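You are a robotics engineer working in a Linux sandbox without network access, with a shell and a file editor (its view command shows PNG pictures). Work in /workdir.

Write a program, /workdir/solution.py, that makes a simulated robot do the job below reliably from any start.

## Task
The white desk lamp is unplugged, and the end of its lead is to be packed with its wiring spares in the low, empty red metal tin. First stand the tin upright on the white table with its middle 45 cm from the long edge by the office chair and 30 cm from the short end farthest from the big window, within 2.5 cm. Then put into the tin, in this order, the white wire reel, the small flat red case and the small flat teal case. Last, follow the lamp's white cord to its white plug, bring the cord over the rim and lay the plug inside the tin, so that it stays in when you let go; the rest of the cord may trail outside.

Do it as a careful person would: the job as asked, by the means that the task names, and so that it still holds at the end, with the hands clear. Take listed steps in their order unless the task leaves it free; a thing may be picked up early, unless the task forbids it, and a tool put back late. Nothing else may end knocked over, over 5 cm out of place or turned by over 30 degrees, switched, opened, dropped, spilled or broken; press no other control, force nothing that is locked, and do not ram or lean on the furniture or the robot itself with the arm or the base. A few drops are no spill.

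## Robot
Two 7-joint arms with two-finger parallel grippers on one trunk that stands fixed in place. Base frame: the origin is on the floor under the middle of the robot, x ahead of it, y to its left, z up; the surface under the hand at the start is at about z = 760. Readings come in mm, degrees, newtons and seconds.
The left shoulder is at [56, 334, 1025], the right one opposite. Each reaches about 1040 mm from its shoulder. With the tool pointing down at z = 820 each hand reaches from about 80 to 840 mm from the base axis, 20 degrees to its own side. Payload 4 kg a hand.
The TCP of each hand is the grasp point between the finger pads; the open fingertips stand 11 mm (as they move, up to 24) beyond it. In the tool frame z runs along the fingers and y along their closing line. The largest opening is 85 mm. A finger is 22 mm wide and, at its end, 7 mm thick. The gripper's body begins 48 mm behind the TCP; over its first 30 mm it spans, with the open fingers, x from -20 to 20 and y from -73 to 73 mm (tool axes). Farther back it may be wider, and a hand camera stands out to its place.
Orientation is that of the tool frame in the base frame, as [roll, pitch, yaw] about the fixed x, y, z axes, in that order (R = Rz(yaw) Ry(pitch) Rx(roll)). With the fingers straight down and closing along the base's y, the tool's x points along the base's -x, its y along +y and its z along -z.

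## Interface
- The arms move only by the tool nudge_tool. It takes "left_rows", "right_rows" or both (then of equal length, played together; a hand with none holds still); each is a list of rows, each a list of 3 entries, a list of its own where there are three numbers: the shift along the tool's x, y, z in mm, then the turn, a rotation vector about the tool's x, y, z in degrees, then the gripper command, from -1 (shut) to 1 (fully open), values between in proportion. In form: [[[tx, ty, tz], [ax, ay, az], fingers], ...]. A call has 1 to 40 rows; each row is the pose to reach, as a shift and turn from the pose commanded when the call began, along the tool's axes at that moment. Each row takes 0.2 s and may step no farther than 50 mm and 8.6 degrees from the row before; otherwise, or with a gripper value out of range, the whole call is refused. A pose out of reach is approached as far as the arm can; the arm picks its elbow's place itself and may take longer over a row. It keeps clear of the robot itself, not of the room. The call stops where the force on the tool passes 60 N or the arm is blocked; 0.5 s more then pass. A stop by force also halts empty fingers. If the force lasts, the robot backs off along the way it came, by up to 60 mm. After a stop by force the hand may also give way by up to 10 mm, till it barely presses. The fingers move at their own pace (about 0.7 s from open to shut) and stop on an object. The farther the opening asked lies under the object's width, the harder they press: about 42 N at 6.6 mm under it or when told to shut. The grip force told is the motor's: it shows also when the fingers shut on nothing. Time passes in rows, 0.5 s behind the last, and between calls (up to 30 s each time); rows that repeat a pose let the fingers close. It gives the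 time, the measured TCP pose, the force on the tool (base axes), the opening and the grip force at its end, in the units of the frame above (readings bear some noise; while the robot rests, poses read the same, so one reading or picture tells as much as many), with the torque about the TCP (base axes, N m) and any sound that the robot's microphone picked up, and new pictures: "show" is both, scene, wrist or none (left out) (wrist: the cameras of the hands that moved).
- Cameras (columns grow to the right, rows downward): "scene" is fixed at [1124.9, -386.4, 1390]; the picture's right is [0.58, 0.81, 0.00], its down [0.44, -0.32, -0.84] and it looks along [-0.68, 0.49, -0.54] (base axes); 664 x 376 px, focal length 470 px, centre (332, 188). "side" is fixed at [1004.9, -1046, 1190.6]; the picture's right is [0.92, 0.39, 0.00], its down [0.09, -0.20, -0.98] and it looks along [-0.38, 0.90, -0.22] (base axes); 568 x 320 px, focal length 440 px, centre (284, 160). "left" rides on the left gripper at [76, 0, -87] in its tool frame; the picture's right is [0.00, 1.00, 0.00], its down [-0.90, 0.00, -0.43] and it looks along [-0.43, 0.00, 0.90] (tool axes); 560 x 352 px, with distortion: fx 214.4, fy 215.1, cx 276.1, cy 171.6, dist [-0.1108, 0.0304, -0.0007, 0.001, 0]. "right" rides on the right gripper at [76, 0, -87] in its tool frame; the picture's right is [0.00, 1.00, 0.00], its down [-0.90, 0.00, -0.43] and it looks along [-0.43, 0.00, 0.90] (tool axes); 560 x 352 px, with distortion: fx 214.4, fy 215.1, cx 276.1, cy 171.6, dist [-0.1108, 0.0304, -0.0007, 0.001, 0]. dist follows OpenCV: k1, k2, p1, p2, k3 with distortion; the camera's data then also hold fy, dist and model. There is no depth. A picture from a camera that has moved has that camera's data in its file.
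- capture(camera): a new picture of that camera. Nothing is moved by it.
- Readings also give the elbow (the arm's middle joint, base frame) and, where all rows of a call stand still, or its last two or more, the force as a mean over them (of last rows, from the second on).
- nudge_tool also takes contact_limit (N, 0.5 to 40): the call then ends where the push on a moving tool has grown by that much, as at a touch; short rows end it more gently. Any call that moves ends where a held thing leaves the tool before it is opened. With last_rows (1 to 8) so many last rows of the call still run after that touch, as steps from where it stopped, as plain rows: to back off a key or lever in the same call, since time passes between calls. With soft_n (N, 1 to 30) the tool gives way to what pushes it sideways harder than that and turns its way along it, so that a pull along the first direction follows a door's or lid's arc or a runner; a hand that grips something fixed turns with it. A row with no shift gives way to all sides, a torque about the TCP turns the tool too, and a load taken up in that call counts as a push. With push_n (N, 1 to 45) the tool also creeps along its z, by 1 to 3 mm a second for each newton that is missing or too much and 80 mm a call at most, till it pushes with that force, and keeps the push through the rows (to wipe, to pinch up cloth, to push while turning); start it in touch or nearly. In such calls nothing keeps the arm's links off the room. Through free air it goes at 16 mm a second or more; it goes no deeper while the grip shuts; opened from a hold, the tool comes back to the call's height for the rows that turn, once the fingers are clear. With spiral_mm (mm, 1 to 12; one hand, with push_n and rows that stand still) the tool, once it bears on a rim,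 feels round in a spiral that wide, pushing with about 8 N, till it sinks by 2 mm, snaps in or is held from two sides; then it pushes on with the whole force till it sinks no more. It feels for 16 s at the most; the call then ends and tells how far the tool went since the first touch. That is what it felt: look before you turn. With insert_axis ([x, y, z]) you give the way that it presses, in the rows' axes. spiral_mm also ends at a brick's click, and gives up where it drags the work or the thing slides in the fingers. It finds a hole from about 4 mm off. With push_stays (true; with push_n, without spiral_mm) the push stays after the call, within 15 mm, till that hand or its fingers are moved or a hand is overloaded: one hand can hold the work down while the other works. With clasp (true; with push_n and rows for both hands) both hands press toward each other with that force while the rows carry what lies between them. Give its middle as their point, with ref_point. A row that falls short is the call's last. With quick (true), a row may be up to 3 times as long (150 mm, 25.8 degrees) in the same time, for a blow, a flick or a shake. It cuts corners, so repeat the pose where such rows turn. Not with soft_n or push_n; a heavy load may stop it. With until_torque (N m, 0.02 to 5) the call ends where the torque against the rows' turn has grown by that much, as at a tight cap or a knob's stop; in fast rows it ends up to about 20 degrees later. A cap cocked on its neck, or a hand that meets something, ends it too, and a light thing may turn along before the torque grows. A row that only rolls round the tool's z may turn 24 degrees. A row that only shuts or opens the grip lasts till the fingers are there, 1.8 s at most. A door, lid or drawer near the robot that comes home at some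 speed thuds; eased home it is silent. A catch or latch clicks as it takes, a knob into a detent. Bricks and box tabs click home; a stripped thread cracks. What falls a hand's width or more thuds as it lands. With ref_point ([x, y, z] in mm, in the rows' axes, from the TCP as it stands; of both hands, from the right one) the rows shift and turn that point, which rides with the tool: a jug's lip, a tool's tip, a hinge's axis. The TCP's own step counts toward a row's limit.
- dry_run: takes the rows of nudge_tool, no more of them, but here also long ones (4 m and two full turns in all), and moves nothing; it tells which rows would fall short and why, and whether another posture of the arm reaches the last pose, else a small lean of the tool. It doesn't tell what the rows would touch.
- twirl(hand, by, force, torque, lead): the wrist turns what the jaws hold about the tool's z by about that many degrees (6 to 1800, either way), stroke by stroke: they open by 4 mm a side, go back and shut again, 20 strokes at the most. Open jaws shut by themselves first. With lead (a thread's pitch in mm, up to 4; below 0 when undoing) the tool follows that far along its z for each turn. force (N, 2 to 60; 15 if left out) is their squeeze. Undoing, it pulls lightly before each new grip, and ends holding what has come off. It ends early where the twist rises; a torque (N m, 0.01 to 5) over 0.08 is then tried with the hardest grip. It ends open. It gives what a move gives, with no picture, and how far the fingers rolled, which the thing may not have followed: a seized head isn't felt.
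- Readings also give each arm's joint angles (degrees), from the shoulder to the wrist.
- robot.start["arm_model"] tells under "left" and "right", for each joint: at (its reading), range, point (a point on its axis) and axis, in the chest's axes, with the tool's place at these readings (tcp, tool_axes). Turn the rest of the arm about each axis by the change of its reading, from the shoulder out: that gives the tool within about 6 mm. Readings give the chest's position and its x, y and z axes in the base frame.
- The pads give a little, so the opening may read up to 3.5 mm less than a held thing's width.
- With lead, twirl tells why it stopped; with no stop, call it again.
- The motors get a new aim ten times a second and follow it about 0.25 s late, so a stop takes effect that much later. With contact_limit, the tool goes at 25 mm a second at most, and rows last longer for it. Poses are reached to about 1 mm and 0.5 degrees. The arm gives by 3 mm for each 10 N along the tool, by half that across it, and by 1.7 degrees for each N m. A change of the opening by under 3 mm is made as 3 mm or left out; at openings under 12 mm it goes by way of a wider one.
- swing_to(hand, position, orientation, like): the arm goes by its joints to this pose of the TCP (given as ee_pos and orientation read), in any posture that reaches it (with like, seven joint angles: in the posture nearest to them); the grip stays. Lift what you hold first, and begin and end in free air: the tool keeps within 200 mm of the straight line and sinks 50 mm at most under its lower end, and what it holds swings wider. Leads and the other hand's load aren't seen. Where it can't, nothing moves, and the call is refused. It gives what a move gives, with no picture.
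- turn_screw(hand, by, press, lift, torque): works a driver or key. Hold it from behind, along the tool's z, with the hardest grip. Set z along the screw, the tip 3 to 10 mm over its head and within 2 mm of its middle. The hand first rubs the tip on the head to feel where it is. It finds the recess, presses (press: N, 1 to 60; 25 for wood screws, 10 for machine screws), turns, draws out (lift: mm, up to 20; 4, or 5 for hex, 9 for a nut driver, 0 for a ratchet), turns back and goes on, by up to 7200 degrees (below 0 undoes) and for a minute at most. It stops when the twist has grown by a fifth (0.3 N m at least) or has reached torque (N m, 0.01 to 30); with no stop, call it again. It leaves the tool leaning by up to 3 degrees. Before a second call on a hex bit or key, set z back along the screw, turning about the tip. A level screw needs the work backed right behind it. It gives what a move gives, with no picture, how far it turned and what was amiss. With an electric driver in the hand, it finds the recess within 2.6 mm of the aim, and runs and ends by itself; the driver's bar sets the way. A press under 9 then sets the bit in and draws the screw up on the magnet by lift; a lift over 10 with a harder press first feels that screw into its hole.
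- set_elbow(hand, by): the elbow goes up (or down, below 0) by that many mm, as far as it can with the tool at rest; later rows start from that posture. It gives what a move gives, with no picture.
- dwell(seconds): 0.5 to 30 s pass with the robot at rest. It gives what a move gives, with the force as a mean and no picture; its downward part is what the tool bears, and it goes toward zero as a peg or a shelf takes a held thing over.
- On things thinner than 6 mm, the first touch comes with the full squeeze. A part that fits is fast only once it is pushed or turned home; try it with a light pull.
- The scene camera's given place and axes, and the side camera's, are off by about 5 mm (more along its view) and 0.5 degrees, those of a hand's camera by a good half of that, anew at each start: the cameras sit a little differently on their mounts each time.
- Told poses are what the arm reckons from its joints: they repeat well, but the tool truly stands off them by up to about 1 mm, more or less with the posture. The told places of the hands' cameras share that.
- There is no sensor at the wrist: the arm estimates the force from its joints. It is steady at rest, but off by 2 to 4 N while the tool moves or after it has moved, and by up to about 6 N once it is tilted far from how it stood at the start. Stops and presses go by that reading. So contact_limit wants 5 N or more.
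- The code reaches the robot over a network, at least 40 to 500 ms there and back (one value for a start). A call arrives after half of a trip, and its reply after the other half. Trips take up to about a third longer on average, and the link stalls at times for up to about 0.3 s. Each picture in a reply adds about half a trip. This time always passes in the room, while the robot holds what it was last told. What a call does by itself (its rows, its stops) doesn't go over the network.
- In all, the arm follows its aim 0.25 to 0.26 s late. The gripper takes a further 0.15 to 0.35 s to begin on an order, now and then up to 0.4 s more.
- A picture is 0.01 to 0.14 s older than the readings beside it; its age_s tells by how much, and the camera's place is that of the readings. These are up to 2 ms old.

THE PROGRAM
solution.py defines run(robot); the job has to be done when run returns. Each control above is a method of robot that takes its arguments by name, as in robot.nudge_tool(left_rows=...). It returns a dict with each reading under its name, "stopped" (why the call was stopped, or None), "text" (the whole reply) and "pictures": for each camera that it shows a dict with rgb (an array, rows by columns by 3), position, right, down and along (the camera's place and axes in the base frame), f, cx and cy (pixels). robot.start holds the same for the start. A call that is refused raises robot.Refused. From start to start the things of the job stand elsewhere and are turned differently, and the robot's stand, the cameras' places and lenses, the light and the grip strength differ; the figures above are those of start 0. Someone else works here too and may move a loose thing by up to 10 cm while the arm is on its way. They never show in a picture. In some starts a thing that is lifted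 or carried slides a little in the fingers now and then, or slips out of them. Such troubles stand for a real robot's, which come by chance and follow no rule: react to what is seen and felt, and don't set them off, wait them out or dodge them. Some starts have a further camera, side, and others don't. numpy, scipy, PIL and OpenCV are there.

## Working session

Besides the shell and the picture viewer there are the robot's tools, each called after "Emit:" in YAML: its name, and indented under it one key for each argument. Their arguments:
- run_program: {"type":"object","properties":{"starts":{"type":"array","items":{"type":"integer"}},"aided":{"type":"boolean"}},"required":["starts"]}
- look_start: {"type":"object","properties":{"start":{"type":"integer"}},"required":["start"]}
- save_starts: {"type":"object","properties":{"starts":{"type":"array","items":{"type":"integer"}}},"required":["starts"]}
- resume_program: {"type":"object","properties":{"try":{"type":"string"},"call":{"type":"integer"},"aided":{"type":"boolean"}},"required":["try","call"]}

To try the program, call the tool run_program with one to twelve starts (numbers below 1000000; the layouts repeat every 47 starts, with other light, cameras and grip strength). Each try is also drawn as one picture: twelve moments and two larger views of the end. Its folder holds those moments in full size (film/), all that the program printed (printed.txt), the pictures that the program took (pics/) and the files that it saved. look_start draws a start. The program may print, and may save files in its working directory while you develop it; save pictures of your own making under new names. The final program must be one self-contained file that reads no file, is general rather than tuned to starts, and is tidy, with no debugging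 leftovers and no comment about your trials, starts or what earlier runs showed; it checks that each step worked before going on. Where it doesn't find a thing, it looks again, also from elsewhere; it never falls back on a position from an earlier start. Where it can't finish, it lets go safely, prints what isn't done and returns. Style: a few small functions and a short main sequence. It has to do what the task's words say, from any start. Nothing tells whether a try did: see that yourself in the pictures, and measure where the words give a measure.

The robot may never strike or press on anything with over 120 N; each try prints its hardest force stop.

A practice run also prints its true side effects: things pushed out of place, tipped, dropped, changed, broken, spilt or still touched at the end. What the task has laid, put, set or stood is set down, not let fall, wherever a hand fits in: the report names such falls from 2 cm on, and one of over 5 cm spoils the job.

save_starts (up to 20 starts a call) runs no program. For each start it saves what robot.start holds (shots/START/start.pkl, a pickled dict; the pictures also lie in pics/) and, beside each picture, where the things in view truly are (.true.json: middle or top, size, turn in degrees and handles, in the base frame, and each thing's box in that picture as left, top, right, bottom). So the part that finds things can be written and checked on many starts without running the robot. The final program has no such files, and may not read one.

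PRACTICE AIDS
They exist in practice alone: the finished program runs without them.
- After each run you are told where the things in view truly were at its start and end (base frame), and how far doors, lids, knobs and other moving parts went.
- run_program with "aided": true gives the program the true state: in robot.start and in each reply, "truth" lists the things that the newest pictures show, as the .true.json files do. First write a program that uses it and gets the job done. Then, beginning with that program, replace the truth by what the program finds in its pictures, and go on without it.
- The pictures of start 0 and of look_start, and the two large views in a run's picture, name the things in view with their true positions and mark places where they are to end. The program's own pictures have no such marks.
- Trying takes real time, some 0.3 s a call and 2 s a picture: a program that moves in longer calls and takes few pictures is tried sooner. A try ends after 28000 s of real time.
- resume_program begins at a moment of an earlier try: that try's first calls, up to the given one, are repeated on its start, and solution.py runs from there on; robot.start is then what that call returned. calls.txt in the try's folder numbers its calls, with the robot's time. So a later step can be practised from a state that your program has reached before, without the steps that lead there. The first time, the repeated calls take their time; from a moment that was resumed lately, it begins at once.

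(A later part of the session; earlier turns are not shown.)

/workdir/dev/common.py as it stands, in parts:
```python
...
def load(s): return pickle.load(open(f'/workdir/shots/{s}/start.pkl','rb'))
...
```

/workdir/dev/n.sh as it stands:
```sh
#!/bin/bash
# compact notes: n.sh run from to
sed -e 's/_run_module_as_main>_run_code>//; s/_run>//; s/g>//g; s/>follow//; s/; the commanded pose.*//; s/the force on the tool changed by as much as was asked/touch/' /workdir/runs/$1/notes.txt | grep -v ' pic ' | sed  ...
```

View /workdir/tmp/a.png

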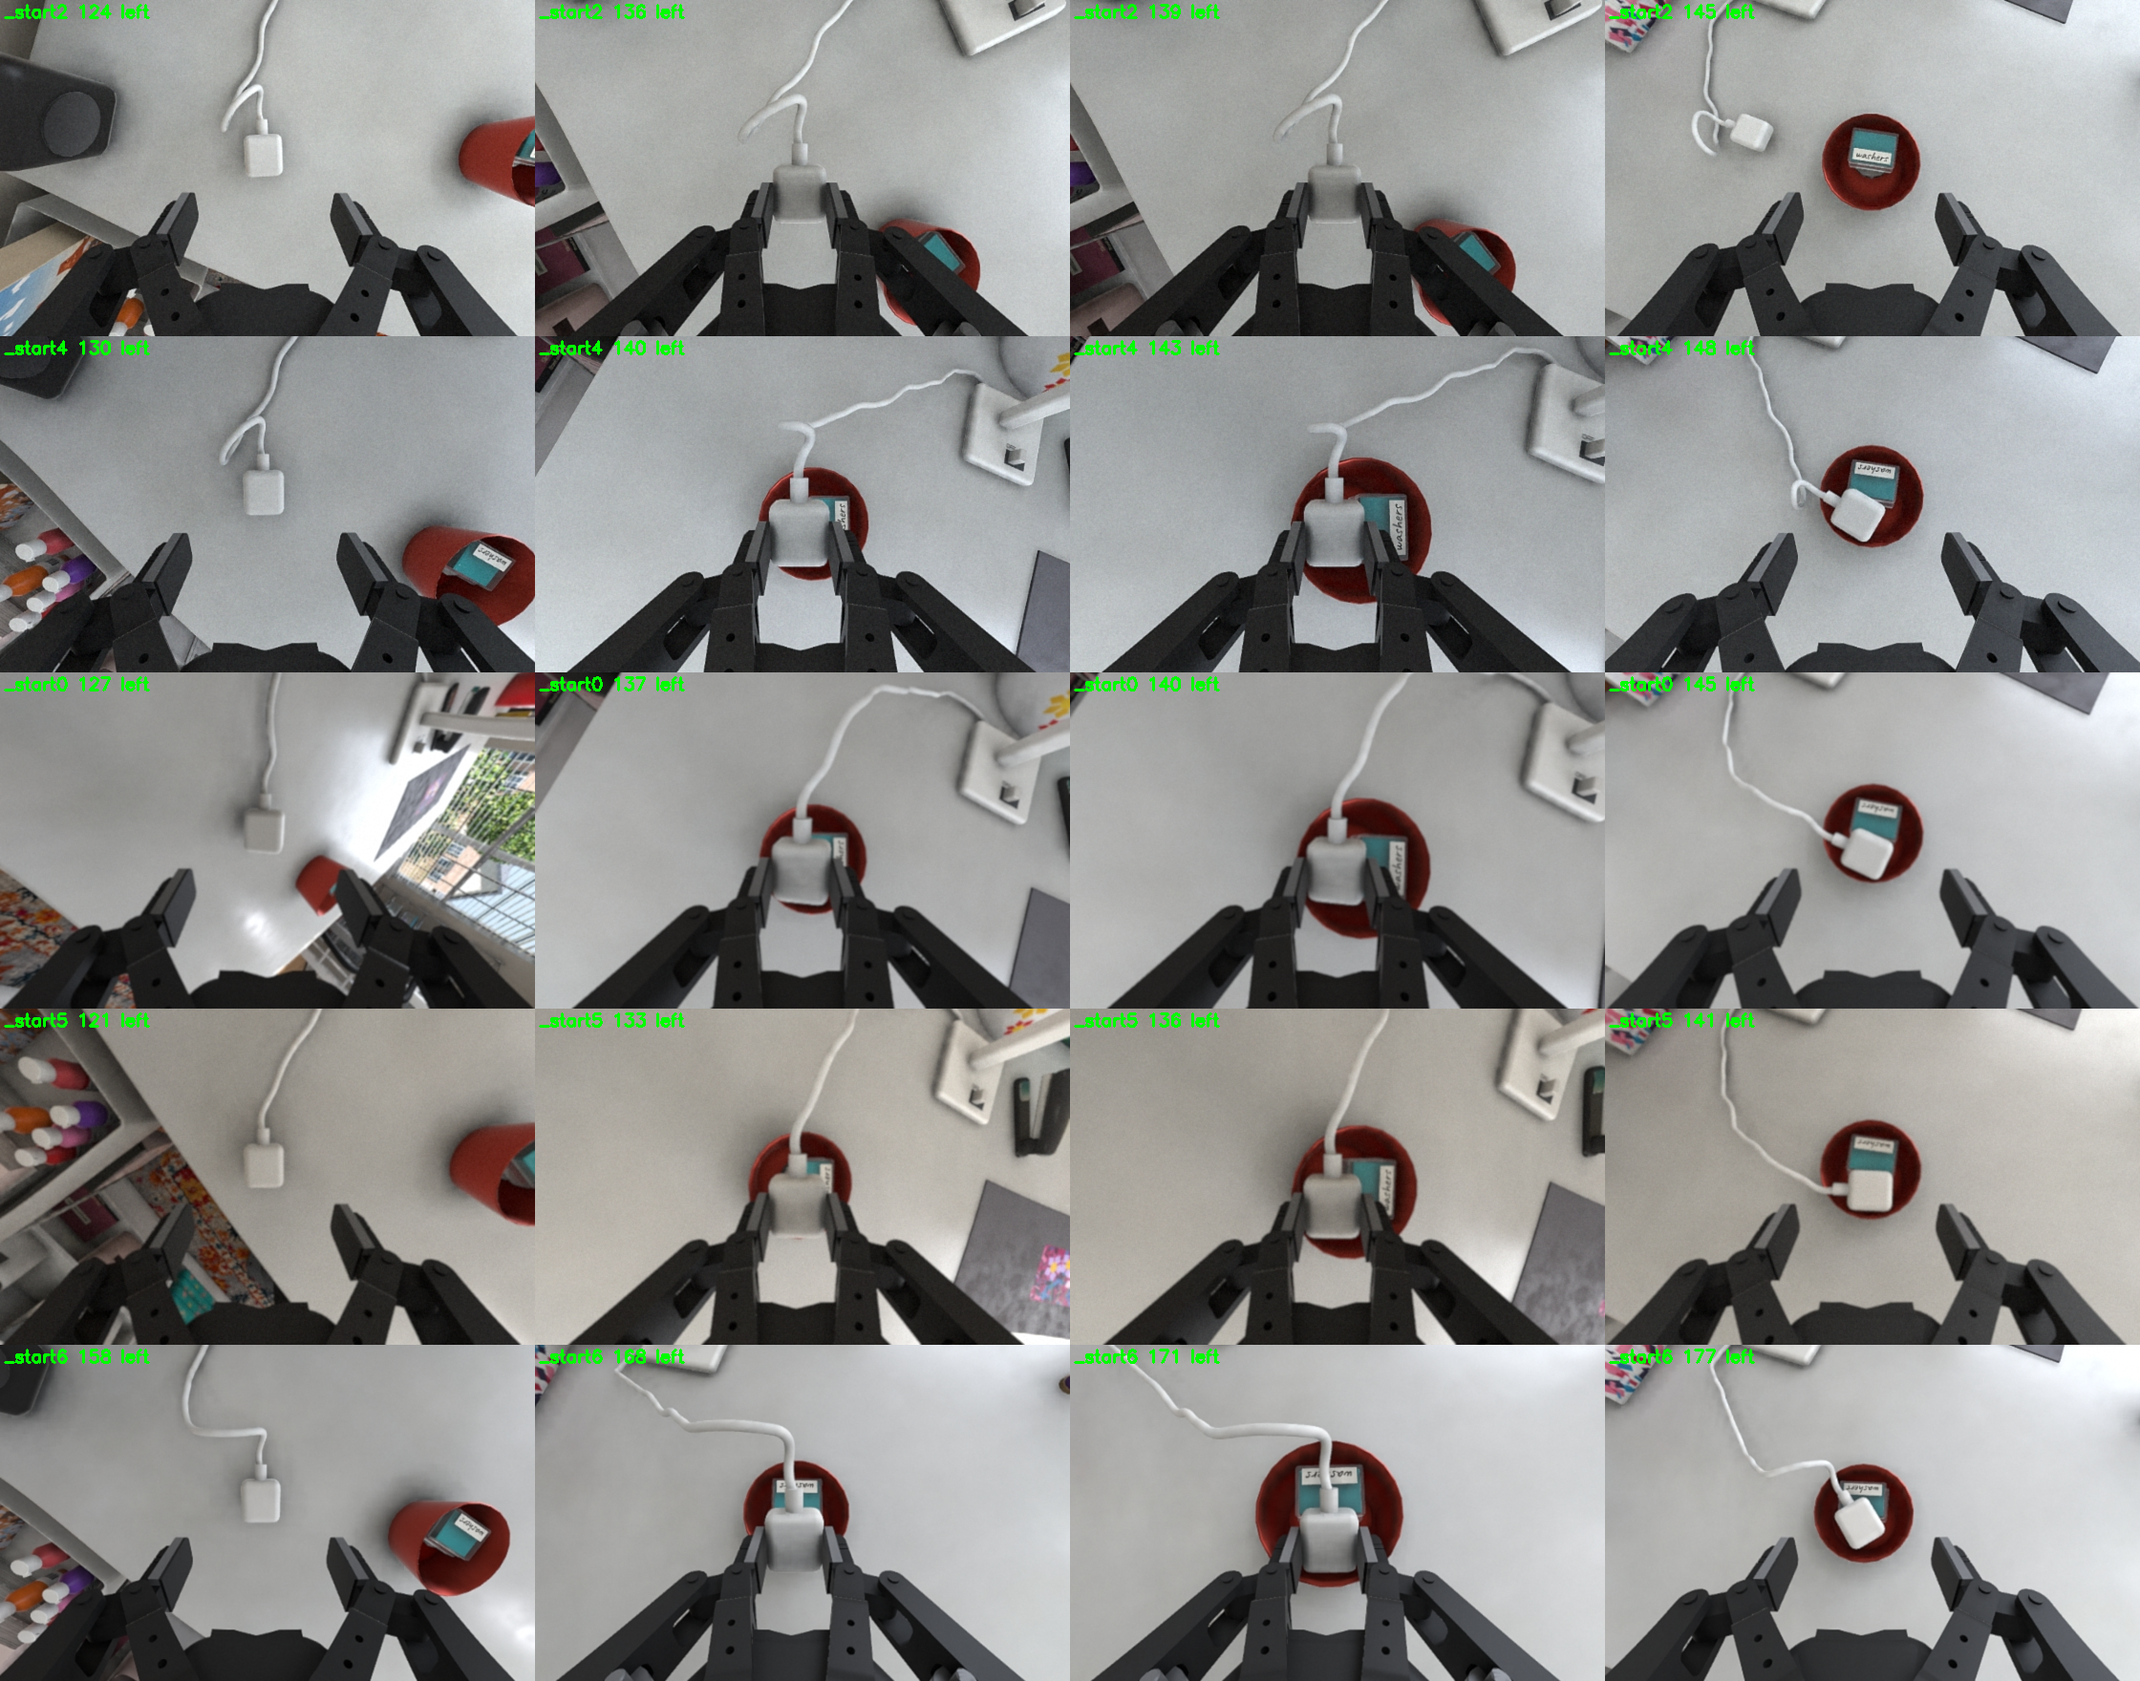

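```bash
cd /workdir/dev; ./n.sh 008_start7 | cut -c1-175 | grep -vE 'travel>|take>move|take>grip l.*0\.[0-3] \[' | sed -n '8,135p'
```

```text
>> stand_tin
bare [0.9] 0.3
>> plan_move tin
   plan ('left', 34, 0.0, [300.0, 450.0, 0.0])
   fit tin 1 120 [351.1 -48.2] err [ 1.1 -2.2] -0.0
17 work>stand_tin>take>feel l t 45.4 [381.2, -9.2, 818.7] [170.5, -14.6, -42.2] F [-0.2, 0.0, -0.4] w 33.4 0.0 [38, 32, -2, 116, -28, 20, 29] 1381  
   fit tin 1 113 [351.  -48.4] err [ 1.  -2.4] -0.0
TROUBLE the tin left the fingers
>> stand_tin
bare [13.4] 0.9
   plug [200.4 797.2  32.6] boot 178.7 pitch -8.1 roll -0.8 up 1.0 score 225.7 err [-0.  -0.   2.2] -1.2 tilt 10
>> fetch_plug
>> plan_move plug
   plan ('left', 60, 2.0, [199.0, 629.0, 33.0])
confirm_plug 1.9 [ 0.3 -2.   0. ]
41 stand_tin>fetch_plutake>feel l t 94.4 [912.8, 399.4, 806.6] [-179.9, -46.9, -38.2] F [-0.1, -0.4, -1.0] w 60.4 0.1 [-20, 77, -10, 32, -39, 50, 78] 1118  
confirm_plug 1.8 [ 1.1 -0.6  0. ]
43 stand_tin>fetch_plutake>grip l t 96.3 [912.7, 399.6, 806.9] [-180.0, -46.9, -38.2] F [-0.3, -0.5, -0.8] w 36.1 42.5 [-20, 77, -10, 32, -39, 50, 78] 1119  
47 stand_tin>fetch_pluset_down>feel l t 103.5 [791.2, 273.5, 808.6] [-179.7, -47.4, -2.7] F [-0.7, -0.5, 2.2] w 36.1 42.6 [-13, 58, -31, 94, -48, -26, 63] 1252 stopped in row 
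48 stand_tin>fetch_pluset_down>let_go>grip l t 104.9 [789.9, 273.1, 808.9] [-179.9, -46.7, -2.1] F [0.0, -0.6, 0.2] w 54.0 0.1 [-12, 57, -30, 93, -50, -25, 64] 1256  
49 fetch_pluset_down>let_go>move l t 106.9 [749.9, 275.5, 846.1] [-179.9, -46.8, -2.0] F [-1.9, 1.3, -0.3] w 54.0 0.0 [-14, 50, -32, 102, -50, -26, 61] 1297  
bare [16.6] 0.8
   plug [223.  657.1  24.7] boot -122.0 pitch 41.5 roll -0.4 up 0.7 score 150.5 err [0.6 0.5 0.6] -0.3 tilt 41
>> fetch_plug
>> plan_move plug
   plan ('left', 56, 0.7, [199.0, 629.0, 25.0])
confirm_plug 1.6 [-0.1 -1.   0. ]
62 stand_tin>fetch_plutake>feel l t 132.0 [834.8, 274.9, 800.7] [-179.8, -16.8, 9.8] F [-1.1, -1.0, -1.3] w 55.9 0.0 [12, 68, 20, 39, -16, 58, -10] 1181  
confirm_plug 1.1 [ 0.2 -2.4  0. ]
64 stand_tin>fetch_plutake>grip l t 134.0 [834.8, 274.8, 801.1] [-179.9, -16.8, 9.8] F [-1.0, -0.5, -1.3] w 36.1 42.7 [11, 68, 20, 39, -16, 58, -10] 1181  
67 stand_tin>fetch_pluset_down>feel l t 138.9 [799.0, 271.9, 801.1] [179.7, -17.0, 10.0] F [0.0, -0.8, 0.4] w 36.1 42.6 [14, 62, 19, 54, -16, 50, -8] 1224 stopped in row 7 (le
68 stand_tin>fetch_pluset_down>let_go>grip l t 140.4 [798.9, 271.9, 801.0] [179.7, -17.0, 10.0] F [-0.1, -0.8, 0.0] w 54.0 0.0 [14, 62, 19, 54, -16, 50, -8] 1224  
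69 fetch_pluset_down>let_go>move l t 142.2 [782.7, 268.7, 853.8] [179.7, -17.0, 9.9] F [1.4, 0.9, -2.1] w 54.0 0.1 [14, 56, 19, 57, -14, 53, -9] 1260  
>> plan_move tin
   fit tin 3 105 [706.3  86.4] err [ 1.3 -0.6] -0.0
   plan ('left', 34, 0.0, [300.0, 450.0, 0.0])
   fit tin 1 120 [706.7  86.1] err [ 1.7 -0.9] -0.0
77 work>stand_tin>take>feel l t 155.8 [713.5, 134.8, 818.2] [170.9, -14.8, -13.0] F [0.3, -0.4, -1.0] w 33.4 0.0 [17, 53, 9, 69, -23, 46, 16] 1278  
   fit tin 1 118 [706.5  85.9] err [ 1.5 -1.1] -0.0
79 work>stand_tin>take>grip l t 157.7 [713.9, 135.1, 818.6] [171.0, -14.8, -13.0] F [0.7, -0.3, -0.7] w 4.9 40.4 [17, 53, 9, 69, -23, 46, 16] 1279  
82 work>stand_tin>set_down>feel l t 162.2 [756.1, 123.2, 818.7] [170.6, -14.8, -12.6] F [0.5, -1.2, 1.9] w 4.9 39.9 [16, 59, 10, 56, -22, 53, 13] 1242  
83 work>stand_tin>set_down>let_go>grip l t 163.9 [755.5, 123.8, 814.8] [170.6, -14.8, -12.6] F [-0.4, -0.2, -0.4] w 22.8 0.0 [16, 59, 9, 56, -22, 52, 13] 1241  
84 stand_tin>set_down>let_go>move l t 165.8 [743.3, 134.9, 868.0] [170.6, -14.8, -12.6] F [-1.1, -0.4, -1.5] w 22.8 0.0 [16, 53, 11, 58, -23, 56, 14] 1275  
>> check_tin
   fit tin 1 119 [747.9  78.1] err [0.9 0.1] -0.0
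   in tin: reel [69, -181, 10] t0 red case [-14, -257, 7] t0 teal case [-76, -168, 7] t0 plug [-43, 199, 16] t45 tin-goal [-1.8  3. ] tilt 0
>> pack reel
>> plan_move reel
   plan None
>> fetch_near reel
>> plan_move reel
   plan ('left', 70, 1.0, [150.0, 150.0, 0.0])
   fit reel 1 121 [ 721.9 -115.2] err [ 0.9 -1.2] -0.0
91 pack>fetch_near>take>feel l t 175.7 [714.4, -110.0, 792.9] [179.8, -15.0, -30.1] F [-0.6, 0.2, -1.4] w 69.9 0.0 [38, 72, 16, 30, -16, 64, 1] 1152  
   fit reel 1 108 [ 721.5 -115.4] err [ 0.5 -1.4] -0.0
93 pack>fetch_near>take>grip l t 178.1 [714.7, -110.1, 792.7] [179.8, -15.1, -30.1] F [-0.2, 0.2, -1.5] w 44.5 42.6 [38, 72, 16, 30, -16, 64, 1] 1152  
97 pack>fetch_near>set_down>feel l t 185.9 [428.9, -23.3, 792.4] [-179.9, -14.8, -74.5] F [-0.2, -0.5, 1.7] w 44.5 43.0 [35, 40, -5, 106, -14, 23, 48] 1350 stopped in row 7 (l
98 pack>fetch_near>set_down>let_go>grip l t 187.3 [428.8, -23.3, 792.4] [-179.9, -14.8, -74.5] F [-0.3, -0.3, 1.2] w 62.3 0.1 [35, 40, -5, 106, -14, 23, 48] 1350  
99 fetch_near>set_down>let_go>move l t 189.2 [424.9, -9.6, 845.6] [-179.8, -14.8, -74.4] F [0.1, 0.8, -1.4] w 62.3 0.0 [34, 32, -5, 106, -12, 30, 47] 1380  
>> plan_move reel
   plan ('left', 70, 1.0, [311.0, 456.0, 4.0])
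   fit reel 1 118 [432.1 -31.7] err [ 1.1 -1.7] -0.0
   fit reel 8 118 [432.1 -31.6] err [ 1.1 -1.6] -0.0
TROUBLE the reel isn't as it was last seen
>> pack reel
>> plan_move reel
   plan ('left', 70, 1.0, [311.0, 456.0, 4.0])
   fit reel 1 119 [432.1 -31.4] err [ 1.1 -1.4] -0.0
106 pack>take>feel l t 197.6 [427.0, -26.0, 793.5] [179.9, -10.9, -45.0] F [0.0, 0.1, 0.9] w 70.3 0.1 [50, 39, 9, 105, -14, 26, 14] 1350  
   fit reel 1 104 [431.6 -31.4] err [ 0.6 -1.4] -0.0
   fit tin 1 122 [748.2  77.1] err [ 1.2 -0.9] -0.0
114 work>pack>move l t 207.3 [750.0, 75.4, 861.1] [179.8, -10.9, -28.5] F [0.7, -1.7, 0.8] w 47.5 43.1 [24, 62, 14, 40, -16, 69, 15] 1224  
115 work>pack>feel l t 210.6 [754.8, 74.8, 807.7] [-179.7, -10.8, -28.6] F [0.6, 0.0, 0.1] w 47.5 42.9 [24, 65, 15, 42, -17, 64, 16] 1200  
short 1.2
116 work>pack>let_go>grip l t 212.1 [754.2, 74.2, 807.9] [-179.7, -10.8, -28.6] F [0.0, -0.2, -0.2] w 53.2 0.1 [24, 65, 15, 42, -17, 64, 16] 1200  
117 pack>let_go>move l t 213.9 [745.3, 79.5, 861.9] [-179.7, -10.8, -28.6] F [1.4, -0.5, -0.8] w 53.2 0.1 [24, 60, 15, 43, -16, 68, 16] 1232  
>> check_tin
   fit tin 1 119 [748.1  78.7] err [ 0.1 -0.3] -0.0
   in tin: reel [13, 0, 14] t0 red case [-14, -258, 7] t0 teal case [-76, -169, 7] t0 plug [-44, 197, 16] t45 tin-goal [-0.8  4. ] tilt 0
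shows reel 100.0 100.0
>> pack red case
>> plan_move red case
   plan ('left', 72, 1.0, [311.0, 456.0, 24.0])
   fit red case 1 105 [ 612.9 -141. ] err [ 0.9 -0. ] 0.2
125 pack>take>feel l t 227.5 [603.8, -146.8, 785.8] [180.0, -11.1, 27.1] F [0.0, 0.5, -2.0] w 72.6 0.0 [50, 71, 20, 33, -8, 73, -69] 1159  
   fit red case 1 95 [ 612.6 -141.1] err [ 0.6 -0.1] -0.2
   fit tin 1 122 [748.8  77.2] err [ 0.8 -1.8] -0.0
132 work>pack>move l t 235.8 [746.9, 79.1, 852.5] [179.8, -10.7, -28.5] F [-0.3, 0.1, -0.1] w 50.2 41.8 [20, 61, 2, 42, -4, 66, 11] 1228  
133 work>pack>feel l t 238.7 [752.0, 74.7, 810.2] [179.9, -11.1, -28.5] F [-2.1, -0.2, 3.0] w 50.2 43.1 [20, 64, 2, 43, -4, 62, 11] 1208  
short 3.0
134 work>pack>move l t 239.6 [751.6, 74.9, 810.3] [179.9, -11.1, -28.5] F [-0.7, -0.9, 2.3] w 50.2 42.5 [20, 64, 2, 43, -4, 62, 11] 1209  
135 work>pack>let_go>grip l t 241.3 [751.4, 74.7, 809.1] [179.9, -10.9, -28.5] F [0.0, 1.5, -1.4] w 56.6 0.1 [20, 64, 2, 43, -4, 62, 11] 1207  
136 pack>let_go>move l t 243.2 [742.4, 80.2, 862.5] [179.9, -10.9, -28.5] F [-1.1, 0.1, -3.2] w 56.6 0.1 [20, 60, 2, 44, -4, 66, 11] 1238  
>> check_tin
   fit tin 1 24 [751.3  82.1] err [ 45.3 -11.9] -0.0
   fit tin 3 24 [751.2  82.1] err [ 45.2 -11.9] -0.0
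   in tin: reel [-6, -2, 105] t25 red case [7, 0, 130] t25 teal case [-32, -162, 7] t0 plug [1, 204, 16] t45 tin-goal [-42.8  19. ] tilt 25
TROUBLE the tin isn't as it was last seen
>> stand_tin
bare [20.9] 1.7
   plug [157.8 570.4  22.1] boot 192.9 pitch 47.4 roll -1.7 up 0.7 score 137.1 err [-76.2  -8.3  -0.3] -34.0 tilt 45
>> fetch_plug
>> plan_move plug
   plan ('left', 56, 0.5, [140.0, 572.0, 22.0])
confirm_plug 1.1 [3.5 2.4 0. ]
154 stand_tin>fetch_plutake>feel l t 269.6 [731.7, 262.7, 818.5] [-179.6, -5.4, -32.1] F [1.8, 0.6, 0.3] w 55.9 0.3 [15, 60, 27, 55, 152, -66, -139] 1236 stopped in row 8 (lef
TROUBLE the fingers met something at the plug
155 work>recover>move l t 271.1 [726.3, 264.9, 872.8] [-179.8, -5.3, -32.1] F [0.1, 0.2, -0.8] w 55.9 0.0 [16, 56, 30, 53, 151, -72, -139] 1257  
>> stand_tin
bare [1.] 0.2
>> plan_move tin
   fit tin 2 83 [732.1 288.7] err [-1.9 -1.3] -0.0
   plan ('left', 22, 0.0, [300.0, 450.0, 0.0])
   fit tin 1 121 [735.4 290.1] err [1.4 0.1] -0.0
165 work>stand_tin>take>feel l t 289.8 [741.9, 339.3, 821.0] [170.7, -14.9, -12.5] F [0.3, 0.4, 2.7] w 21.7 0.6 [-15, 57, -19, 63, 2, 50, 19] 1258  
   fit tin 1 119 [735.2 289.6] err [ 1.2 -0.4] -0.0
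172 work>stand_tin>set_down>feel l t 301.9 [755.7, 123.7, 820.5] [170.7, -15.0, -12.5] F [-0.2, 0.8, 0.4] w 4.9 40.0 [7, 60, -14, 56, 4, 51, -1] 1240 stopped in row 7 (left ha
173 work>stand_tin>set_down>let_go>grip l t 304.3 [756.0, 123.9, 820.4] [170.9, -14.5, -12.6] F [1.1, 0.1, 0.9] w 22.8 0.0 [7, 60, -14, 55, 4, 52, -1] 1238  
174 stand_tin>set_down>let_go>move l t 306.1 [743.6, 134.8, 871.9] [170.9, -14.5, -12.6] F [0.7, 0.1, -0.8] w 22.8 0.1 [6, 54, -14, 56, 3, 56, -1] 1271  
>> check_tin
   fit tin 1 120 [748.6  77.1] err [ 0.6 -0.9] -0.0
   in tin: reel [-10, -8, 14] t0 red case [-3, -1, 31] t0 teal case [-77, -168, 7] t0 plug [-31, 207, 16] t45 tin-goal [-0.8  3. ] tilt 0
>> pack red case
>> plan_move red case
   fit red case 2 17 [ 741.7 -435.9] err [  -3.3 -514.9] 70.7
   fit red case 1 16 [ 718.6 -392.5] err [ -26.4 -471.5] -66.9
   fit red case 2 22 [ 714.9 -457.2] err [ -30.1 -536.2] 149.8
   fit red case 2 17 [ 737.4 -472. ] err [  -7.6 -551. ] 144.1
```

```bash
cd /workdir/dev; ./n.sh 008_start6 | grep -B12 -m2 TROUBLE | cut -c1-170;  ./n.sh 008_start8 | grep -B6 -m1 TROUBLE | cut -c1-170; python - <<'E'
import pickle
print({k:(v if k!='joints' else 0) for k,v in pickle.load(open('/workdir/shots/0/start.pkl','rb'))['arm_model']['left'].items()} if 0 else '')
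m=pickle.load(open('/workdir/shots/0/start.pkl','rb'))['arm_model']['left']
print(m if len(str(m))<1500 else str(m)[:1500])
E
```

```text
62 pack>fetch_near>take>move r t 134.8 [709.7, -347.1, 824.1] [-180.0, -5.0, 75.2] F [0.2, -0.3, -1.5] w 44.5 42.0 [-2, 57, 4, 55, -9, 67, 83] 1253  
63 fetch_near>set_down>travel>move r t 135.9 [708.9, -347.4, 848.9] [-180.0, -4.9, 75.2] F [-0.7, -0.9, -1.2] w 44.5 41.9 [-2, 56, 4, 54, -8, 70, 83] 1263  
64 fetch_near>set_down>travel>move r t 139.3 [462.5, 18.2, 819.6] [-179.9, -5.3, 37.0] F [0.1, 0.0, -0.9] w 44.5 41.7 [52, 41, 17, 93, -17, 43, 10] 1339  
65 pack>fetch_near>set_down>feel r t 141.8 [461.5, 17.1, 793.9] [-180.0, -4.8, 37.1] F [-0.7, 0.8, 1.1] w 44.5 41.9 [51, 44, 16, 94, -17, 40, 10] 1327 stopped in row 7 (r
66 pack>fetch_near>set_down>let_go>grip r t 143.3 [460.6, 17.4, 793.9] [-180.0, -4.8, 37.1] F [-0.4, 0.7, 0.2] w 62.3 0.0 [51, 44, 16, 94, -17, 40, 10] 1327  
67 fetch_near>set_down>let_go>move r t 145.3 [456.7, 14.5, 849.3] [-180.0, -4.8, 37.1] F [-0.3, 1.3, -0.4] w 62.3 0.0 [52, 38, 18, 92, -15, 47, 8] 1354  
68 pack>fetch_near>travel>move r t 149.9 [343.1, -441.3, 1098.2] [-179.9, -15.1, 0.5] F [0.8, 2.3, -0.4] w 62.3 0.0 [35, -20, 44, 110, 12, 70, 7] 1422  
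>> plan_move reel
   plan ('left', 70, 1.0, [311.0, 456.0, 4.0])
69 pack>take>travel>move l t 152.8 [443.8, 34.7, 855.2] [179.7, -14.8, -38.0] F [-1.9, 2.0, 0.3] w 85.1 0.0 [15, 33, -32, 110, 35, 30, -31] 1380  
   fit reel 1 122 [465.5  18.5] err [ 1.5 -0.5] 0.0
   fit reel 8 121 [465.5  18.6] err [ 1.5 -0.4] 0.0
TROUBLE the reel isn't as it was last seen
>> pack reel
>> plan_move reel
   plan ('left', 70, 1.0, [311.0, 456.0, 4.0])
71 pack>take>travel>move l t 154.3 [446.9, 36.8, 855.5] [-179.8, -14.8, -44.7] F [-1.2, 1.8, 0.1] w 85.1 0.1 [11, 34, -35, 110, 36, 31, -24] 1376  
   fit reel 1 121 [465.4  18.5] err [ 1.4 -0.5] 0.0
73 work>pack>take>grip l t 156.3 [447.2, 37.1, 855.0] [-179.8, -14.8, -44.5] F [-0.9, 1.5, 0.5] w 70.3 0.0 [11, 34, -35, 110, 36, 31, -24] 1376  
74 pack>take>move l t 157.2 [451.8, 32.0, 833.5] [-179.9, -14.9, -45.1] F [-0.2, 0.7, -0.6] w 70.3 0.0 [14, 36, -32, 110, 38, 28, -25] 1365  
75 pack>take>feel l t 159.9 [459.3, 24.9, 792.6] [-179.9, -15.0, -45.1] F [1.4, 2.2, 0.3] w 70.3 0.0 [18, 41, -26, 110, 42, 22, -29] 1344  
   fit reel 1 3 [469.9   8.7] err [-56.1  -9.3] 0.0
   fit reel 8 114 [527.1  16.8] err [ 1.1 -1.2] 0.0
TROUBLE the reel isn't as it was last seen
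38 fetch_near>set_down>let_go>move l t 78.8 [644.7, 5.2, 829.4] [-179.7, -35.2, -61.2] F [0.7, 1.1, -0.2] w 65.6 0.0 [0, 53, -33, 88, 5, 18, 41] 1283  
>> plan_move reel
   plan ('left', 70, 1.0, [314.0, 454.0, 4.0])
39 pack>take>travel>move l t 80.7 [641.1, -19.4, 854.1] [180.0, -18.8, -31.3] F [1.4, 2.0, -0.4] w 85.1 0.0 [30, 47, -1, 74, 1, 40, 0] 1310  
   fit reel 1 125 [670.4 -36.4] err [ 2.4 -1.4] 0.0
   fit reel 8 125 [670.3 -36.4] err [ 2.3 -1.4] 0.0
TROUBLE the reel isn't as it was last seen

{'at': [-42.31, 30.25, -97.27, 83.7, 30.38, 99.07, 129.19], 'range': [[-175.0, 175.0], [-126.0, 126.0], [-175.0, 175.0], [2.0, 145.0], [-175.0, 175.0], [-117.0, 117.0], [-175.0, 175.0]], 'point': [[60.0, 330.0, -128.4], [56.4, 334.0, 0.0], [130.5, 410.0, 181.7], [204.3, 478.3, 366.7], [329.8, 315.8, 402.8], [395.8, 234.6, 419.6], [395.7, 234.4, 252.1]], 'axis': [[0.0, 0.0, -1.0], [-0.6732, 0.7395, 0.0], [0.3725, 0.3391, 0.8638], [0.7189, 0.4833, -0.4997], [0.6242, -0.7651, 0.1581], [0.7748, 0.6322, -0.0003], [0.0001, -0.0006, -1.0]], 'slides': [False, False, False, False, False, False, False], 'tcp': [395.7, 234.3, 110.1], 'tool_axes': [[-1.0, -0.0003, -0.0001], [-0.0003, 1.0, -0.0006], [0.0001, -0.0006, -1.0]]}
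```

```bash
cd /workdir; ls; wc -l src/*; cat src/a_head.py src/b_view.py src/c_things.py
```

```text
dev
pics
runs
shots
solution.py
src
start0
tmp
   84 src/a_head.py
   99 src/b_view.py
   90 src/c_things.py
  122 src/c_zplug.py
  123 src/d_arm.py
   53 src/e_room.py
  130 src/f_bench.py
  110 src/g_handle.py
  116 src/h_plug.py
  213 src/i_job.py
 1140 total
"""Stand the red tin at its place, pack the reel and the two cases into it and lay the lamp's plug in."""
from collections import Counter, namedtuple
from copy import copy
from itertools import product

import cv2
import numpy as np
from scipy import ndimage
from scipy.spatial.transform import Rotation

TABLE = 760.0
UP = np.array([0.0, 0.0, 1.0])
SHOULDER = {"left": np.array([58.0, 334.0, 1025.0]), "right": np.array([58.0, -334.0, 1025.0])}
CAMERA = np.array([76.0, 0.0, -87.0])
Pose = namedtuple("Pose", "p R")


class Trouble(Exception):
    """A step went wrong; looking again and trying anew may mend it."""


# ---------------------------------------------------------------- geometry

def unit(v):
    return v / (np.linalg.norm(v, axis=-1, keepdims=True) + 1e-9)


def turn(axes, *angles):
    return Rotation.from_euler(axes, angles if len(axes) > 1 else angles[0], degrees=True).as_matrix()


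def wrap(angle):
    return (angle + 180) % 360 - 180


def heading_of(v):
    return float(np.degrees(np.arctan2(v[1], v[0])))


def apart(a, b):
    return float(np.hypot(a[0] - b[0], a[1] - b[1]))


def attitude(heading, tilt, lean=0.0):
    """The tool pointing down, tilted towards the heading and leant sideways, its camera ahead."""
    return turn("ZXY", heading, lean, 180 - tilt) @ turn("z", 180)


def compose(a, b):
    return Pose(a.p + a.R @ b.p, a.R @ b.R)


def inverse(a):
    return Pose(-a.R.T @ a.p, a.R.T)


def shifted(pose, by):
    return Pose(pose.p + by, pose.R)


def backed(pose, by):
    """The tool's pose drawn back along its fingers."""
    return shifted(pose, -by * pose.R[:, 2])


def upright(place, yaw):
    return Pose(np.array(place, float), turn("z", yaw))


def between(a, b, step, angle):
    """Poses on the straight way from a to b, the last one being b."""
    spin = Rotation.from_matrix(a.R.T @ b.R).as_rotvec()
    count = int(max(np.linalg.norm(b.p - a.p) / step, np.degrees(np.linalg.norm(spin)) / angle)) + 1
    shares = np.arange(1, count + 1) / count
    turns = Rotation.from_rotvec(shares[:, None] * spin).as_matrix()
    return [Pose(a.p + (b.p - a.p) * s, a.R @ R) for s, R in zip(shares, turns)]



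def path(start, goals, step, angle):
    poses = [start]
    for goal in goals:
        poses += between(poses[-1], goal, step, angle)
    return poses[1:]

# ---------------------------------------------------------------- pictures

class View:
    """A hand camera's picture, as maps of brightness, red and teal in which the hand itself is blanked."""

    def __init__(self, picture, tool, opening, offset=np.zeros(3)):
        self.picture, self.tool = picture, tool
        self.eye = np.array(picture["position"]) + tool.R @ offset
        self.axes = np.array([picture["right"], picture["down"], picture["along"]])
        self.focal = np.array([picture["f"], picture.get("fy", picture["f"])])
        self.centre = np.array([picture["cx"], picture["cy"]])
        rgb = cv2.GaussianBlur(picture["rgb"].astype(np.float32), (0, 0), 0.7) + 8
        pale = rgb[(rgb.min(2) > 0.72 * rgb.max(2)) & (rgb.min(2) > 90) & (rgb.max(2) < 250)]
        tint = np.median(pale / pale.mean(1, keepdims=True), axis=0) if len(pale) else np.float32([1, 1, 1])
        red, green, blue = np.log(rgb / tint).transpose(2, 0, 1)
        self.hidden = self.hand_pixels(opening)
        self.grey = np.minimum(np.minimum(red, green), blue)
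        self.maps = {"grey": self.grey, "red": np.clip(red - np.maximum(green, blue) - np.abs(green - blue) / 2, 0, 0.7),
                     "teal": np.clip(np.minimum(green, blue) - red, 0, 0.5)}
        self.maps["pale"] = np.where(self.maps["red"] + self.maps["teal"] < 0.25, self.grey, np.float32(np.nan))
        self.hide(self.hidden)

    def hide(self, pixels):
        self.hidden = self.hidden | pixels
        self.maps = {name: np.where(self.hidden, np.float32(np.nan), image) for name, image in self.maps.items()}

    def without(self, tone, points):
        """A map in which the body spanned by the points is blanked."""
        image = self.maps[tone].copy()
        cv2.fillConvexPoly(image, self.hull(points), np.nan)
        return image

    def hull(self, points):
        return cv2.convexHull(np.clip(self.project(points), -3000, 3000).astype(np.int32))

    def bend(self, x, y):
        k1, k2, p1, p2, k3 = self.picture["dist"]
        r = x * x + y * y
        gain = 1 + r * (k1 + r * (k2 + r * k3))
        return x * gain + 2 * p1 * x * y + p2 * (r + 2 * x * x), y * gain + 2 * p2 * x * y + p1 * (r + 2 * y * y)

    def project(self, points):
        local = (points - self.eye) @ self.axes.T
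        depth = np.maximum(local[..., 2], 1.0)
        return np.stack(self.bend(local[..., 0] / depth, local[..., 1] / depth), -1) * self.focal + self.centre

    def on_plane(self, pixels, height):
        """Where the pixels' rays meet a level plane (behind the camera for rays that rise)."""
        seen = (pixels - self.centre) / self.focal
        true = seen
        for _ in range(20):
            true = true + seen - np.stack(self.bend(true[..., 0], true[..., 1]), -1)
        rays = true @ self.axes[:2] + self.axes[2]
        return self.eye + rays * (height - self.eye[2]) / rays[..., 2:]

    def hand_pixels(self, opening):
        tip, half = fingertip(opening), opening / 2
        pad = [(x, half + y, tip + z) for x in (-12.5, 12.5) for y, z in [(-1.5, 1.5), (9, 1.5), (12, -18), (12, -40), (-1.5, -40)]]
        link = [(x, y, z) for x in (-16, 18) for y, z in [(half - 5, tip - 43), (half + 26, tip - 46), (62, -76), (8, -76)]]
        palm = [(x, y, z) for x in (-30, 28) for y in (-30, 30) for z in (-58, -76)]
        mask = np.zeros(self.picture["rgb"].shape[:2], np.uint8)
        for part, jaw in product((pad, link, palm), (-1, 1)):
            cv2.fillConvexPoly(mask, self.hull(self.tool.p + np.array(part) * [1, jaw, 1] @ self.tool.R.T), 1)
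        return mask > 0

    def millimetres(self, point):
        """The size of a pixel at a point."""
        return np.linalg.norm(point - self.eye) / self.focal[0]


def sample(image, pixels):
    """The image's values at the pixels; NaN outside it."""
    flat = np.clip(pixels.reshape(-1, 2), -9, 9999).astype(np.float32)
    grid = np.pad(flat, [(0, -len(flat) % 1024), (0, 0)]).reshape(-1, 1024, 2)
    values = cv2.remap(image, grid, None, cv2.INTER_LINEAR, borderValue=np.nan)
    return values.ravel()[:len(flat)].reshape(pixels.shape[:-1])


def contrast(view, image, points, normals, gap):
    """By how much the image is higher just inside the edge points than just outside."""
    return sample(image, view.project(points - gap * normals)) - sample(image, view.project(points + gap * normals))


def refine(score, C, R, spread, shifts, spins, rounds=9, keep=1):
    """Improve a batch of poses by random steps that shrink; gives the best ones first."""
    random = np.random.default_rng(0)
    for size in np.geomspace(spread, 0.5, rounds):
        steps = size * random.random((len(C), 24, 1)) * (np.arange(24) > 0)[:, None]
        moves = steps * random.normal(size=(len(C), 24, len(shifts))) @ shifts
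        twists = 0.05 * steps * random.normal(size=(len(C), 24, len(spins))) @ spins
        C = (C[:, None] + moves).reshape(-1, 3)
        R = Rotation.from_rotvec(twists.reshape(-1, 3)).as_matrix() @ np.repeat(R, 24, axis=0)
        scores = score(C, R, size).reshape(-1, 24)
        order = np.argsort(-scores.max(1))[:max(keep, int(0.7 * len(scores)))]
        best = order * 24 + scores.argmax(1)[order]
        C, R, scores = C[best], R[best], scores.ravel()[best]
    return C, R, scores


# ---------------------------------------------------------------- finding the tin, the reel and the cases

def circle(radius, height, count, sense=1.0):
    """Edge points and their outward normals, as rows of six."""
    angles = np.linspace(0, 2 * np.pi, count, endpoint=False)
    out = np.c_[np.cos(angles), np.sin(angles), 0 * angles]
    return np.c_[radius * out + height * UP, sense * out]


def line(start, end, normal, count):
    return np.c_[np.linspace(start, end, count), np.tile(normal, (count, 1))]


CASE_EDGES = np.concatenate(
    [line((17.5, -21, 7), (17.5, 21, 7), (1, 0, 0), 10), line((-3.2, -18, 14), (-3.2, 18, 14), (-1, 0, 0), 8)]
    + [line((-1, 23.4 * side, 7), (15, 23.4 * side, 7), (0, side, 0), 5) for side in (-1, 1)]
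    + [line((-14, 20 * side, 14), (-6, 20 * side, 14), (0, -side, 0), 3) for side in (-1, 1)]
    + [line((-14, 23.6 * side, 7), (-6, 23.6 * side, 7), (0, side, 0), 3) for side in (-1, 1)])

Kind = namedtuple("Kind", "tone spot edges half rounding width sure")
KINDS = {
    "tin": Kind("red", (42, 64, 80, 1), circle(49.5, 60, 48), (50, 50, 30), 50, 6, 0.6),
    "reel": Kind("pale", (6, 11, 21, -1), np.r_[circle(7.3, 20, 20, -1), circle(23.8, 20, 24)], (24, 24, 10), 24, 48, 0.8),
    "red case": Kind("red", (12, 34, 42, 1), CASE_EDGES, (19, 25, 7), 2, 50, 0.63),
    "teal case": Kind("teal", (12, 34, 42, 1), CASE_EDGES, (19, 25, 7), 2, 50, 0.56),
    "plug": Kind("grey", None, None, (22, 22, 22), 10, 36, 1.2),
}
SPARES = ("reel", "red case", "teal case")


def spots(view, image, spot, height, table, area, count):
    """The places on the table where a disc stands out most from the ring round it."""
    u, v = np.meshgrid(np.arange(-40, area[0] + 40, 2.0), np.arange(-40, area[1] + 40, 2.0))
    points = table.p + np.stack([u, v, 0 * u + height], -1) @ table.R.T
    plan = sample(image, view.project(points))
    behind = (view.eye + (points - view.eye) * (view.eye[2] - TABLE) / (view.eye[2] - TABLE - height) - table.p) @ table.R
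    known = np.isfinite(plan) & (behind[..., :2].min(-1) > 4)
    disc, inner, outer, sense = spot
    radius = 2 * np.hypot(*np.mgrid[-(outer // 2):outer // 2 + 1, -(outer // 2):outer // 2 + 1])
    means = []
    for part in (radius <= disc, (radius >= inner) & (radius <= outer)):
        kernel = np.float32(part / part.sum())
        share = cv2.filter2D(np.float32(known), -1, kernel, borderType=cv2.BORDER_CONSTANT)
        total = cv2.filter2D(np.where(known, plan, np.float32(0)), -1, kernel, borderType=cv2.BORDER_CONSTANT)
        means.append(np.where(share > 0.4, total / np.maximum(share, 0.4), np.nan))
    response = np.nan_to_num(sense * (means[0] - means[1])) * (u > 0) * (v > 0) * (u < area[0]) * (v < area[1])
    peaks = (response == ndimage.maximum_filter(response, 15)) & (response > 0.03)
    return points[peaks][np.argsort(-response[peaks])[:count]] - height * UP


def edge_score(view, image, edges):
    def score(C, R, size):
        points = C[:, None] + edges[:, :3] @ R.transpose(0, 2, 1)
        normals = edges[:, 3:] @ R.transpose(0, 2, 1)
        steps = contrast(view, image, points, normals, max(size, 1.3 * view.millimetres(C[0])))
        marks = np.sign(steps) * np.log1p(np.abs(steps) / 0.06) / 2
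        return np.nansum(marks, 1) / np.maximum(np.isfinite(marks).sum(1), 0.6 * len(edges))
    return score


def fit(view, image, name, places, spread=6.0):
    """The pose near one of the places in which the thing's edges suit the picture best, and how well."""
    yaws = range(0, 360, 30) if "case" in name else [0]
    C = np.repeat(places, len(yaws), axis=0)
    R = np.array([turn("z", yaw) for yaw in yaws] * len(places))
    if "case" in name:
        C = C - 6 * R[:, :, 0]
    C, R, scores = refine(edge_score(view, image, KINDS[name].edges), C, R, spread, np.eye(3)[:2], UP[None], keep=3)
    return Pose(C[0], R[0] if "case" in name else np.eye(3)), scores[0]


def camera_offset(view, opening):
    """How far the hand's camera truly sits from its told place (tool axes), judged by the outline of the fingertips."""
    tip, half = fingertip(opening) - 1, opening / 2 + 0.7
    edges = np.concatenate([line((11, half + 1, tip), (11, half + 6, tip), (0, 0, 1), 4),
                            line((8, half, tip), (-6, half, tip), (0, -1, 0), 4),
                            line((-11, half, tip - 3), (-11, half, tip - 30), (-1, 0, 0), 4),
                            line((11, half + 7, tip - 2), (11, half + 7, tip - 12), (0, 1, 0), 4)])
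    edges = np.r_[edges, edges * [1, -1, 1, 1, -1, 1]]

    def score(C, R, size):
        points = C[:, None] + edges[:, :3] @ view.tool.R.T
        steps = contrast(view, -view.grey, points, edges[:, 3:] @ view.tool.R.T, max(size, 0.8))
        return np.sqrt(np.clip(np.nan_to_num(steps), 0, 0.8)).mean(1)

    C = view.tool.p + np.array(list(product(np.arange(-8, 8.1, 1.6), repeat=3)))
    C = C[np.argsort(-score(C, None, 1.2))[:12]]
    C, _, scores = refine(score, C, np.tile(np.eye(3), (12, 1, 1)), 1.2, np.eye(3), np.zeros((1, 3)))
    return (view.tool.p - C[0]) @ view.tool.R, scores[0]
```

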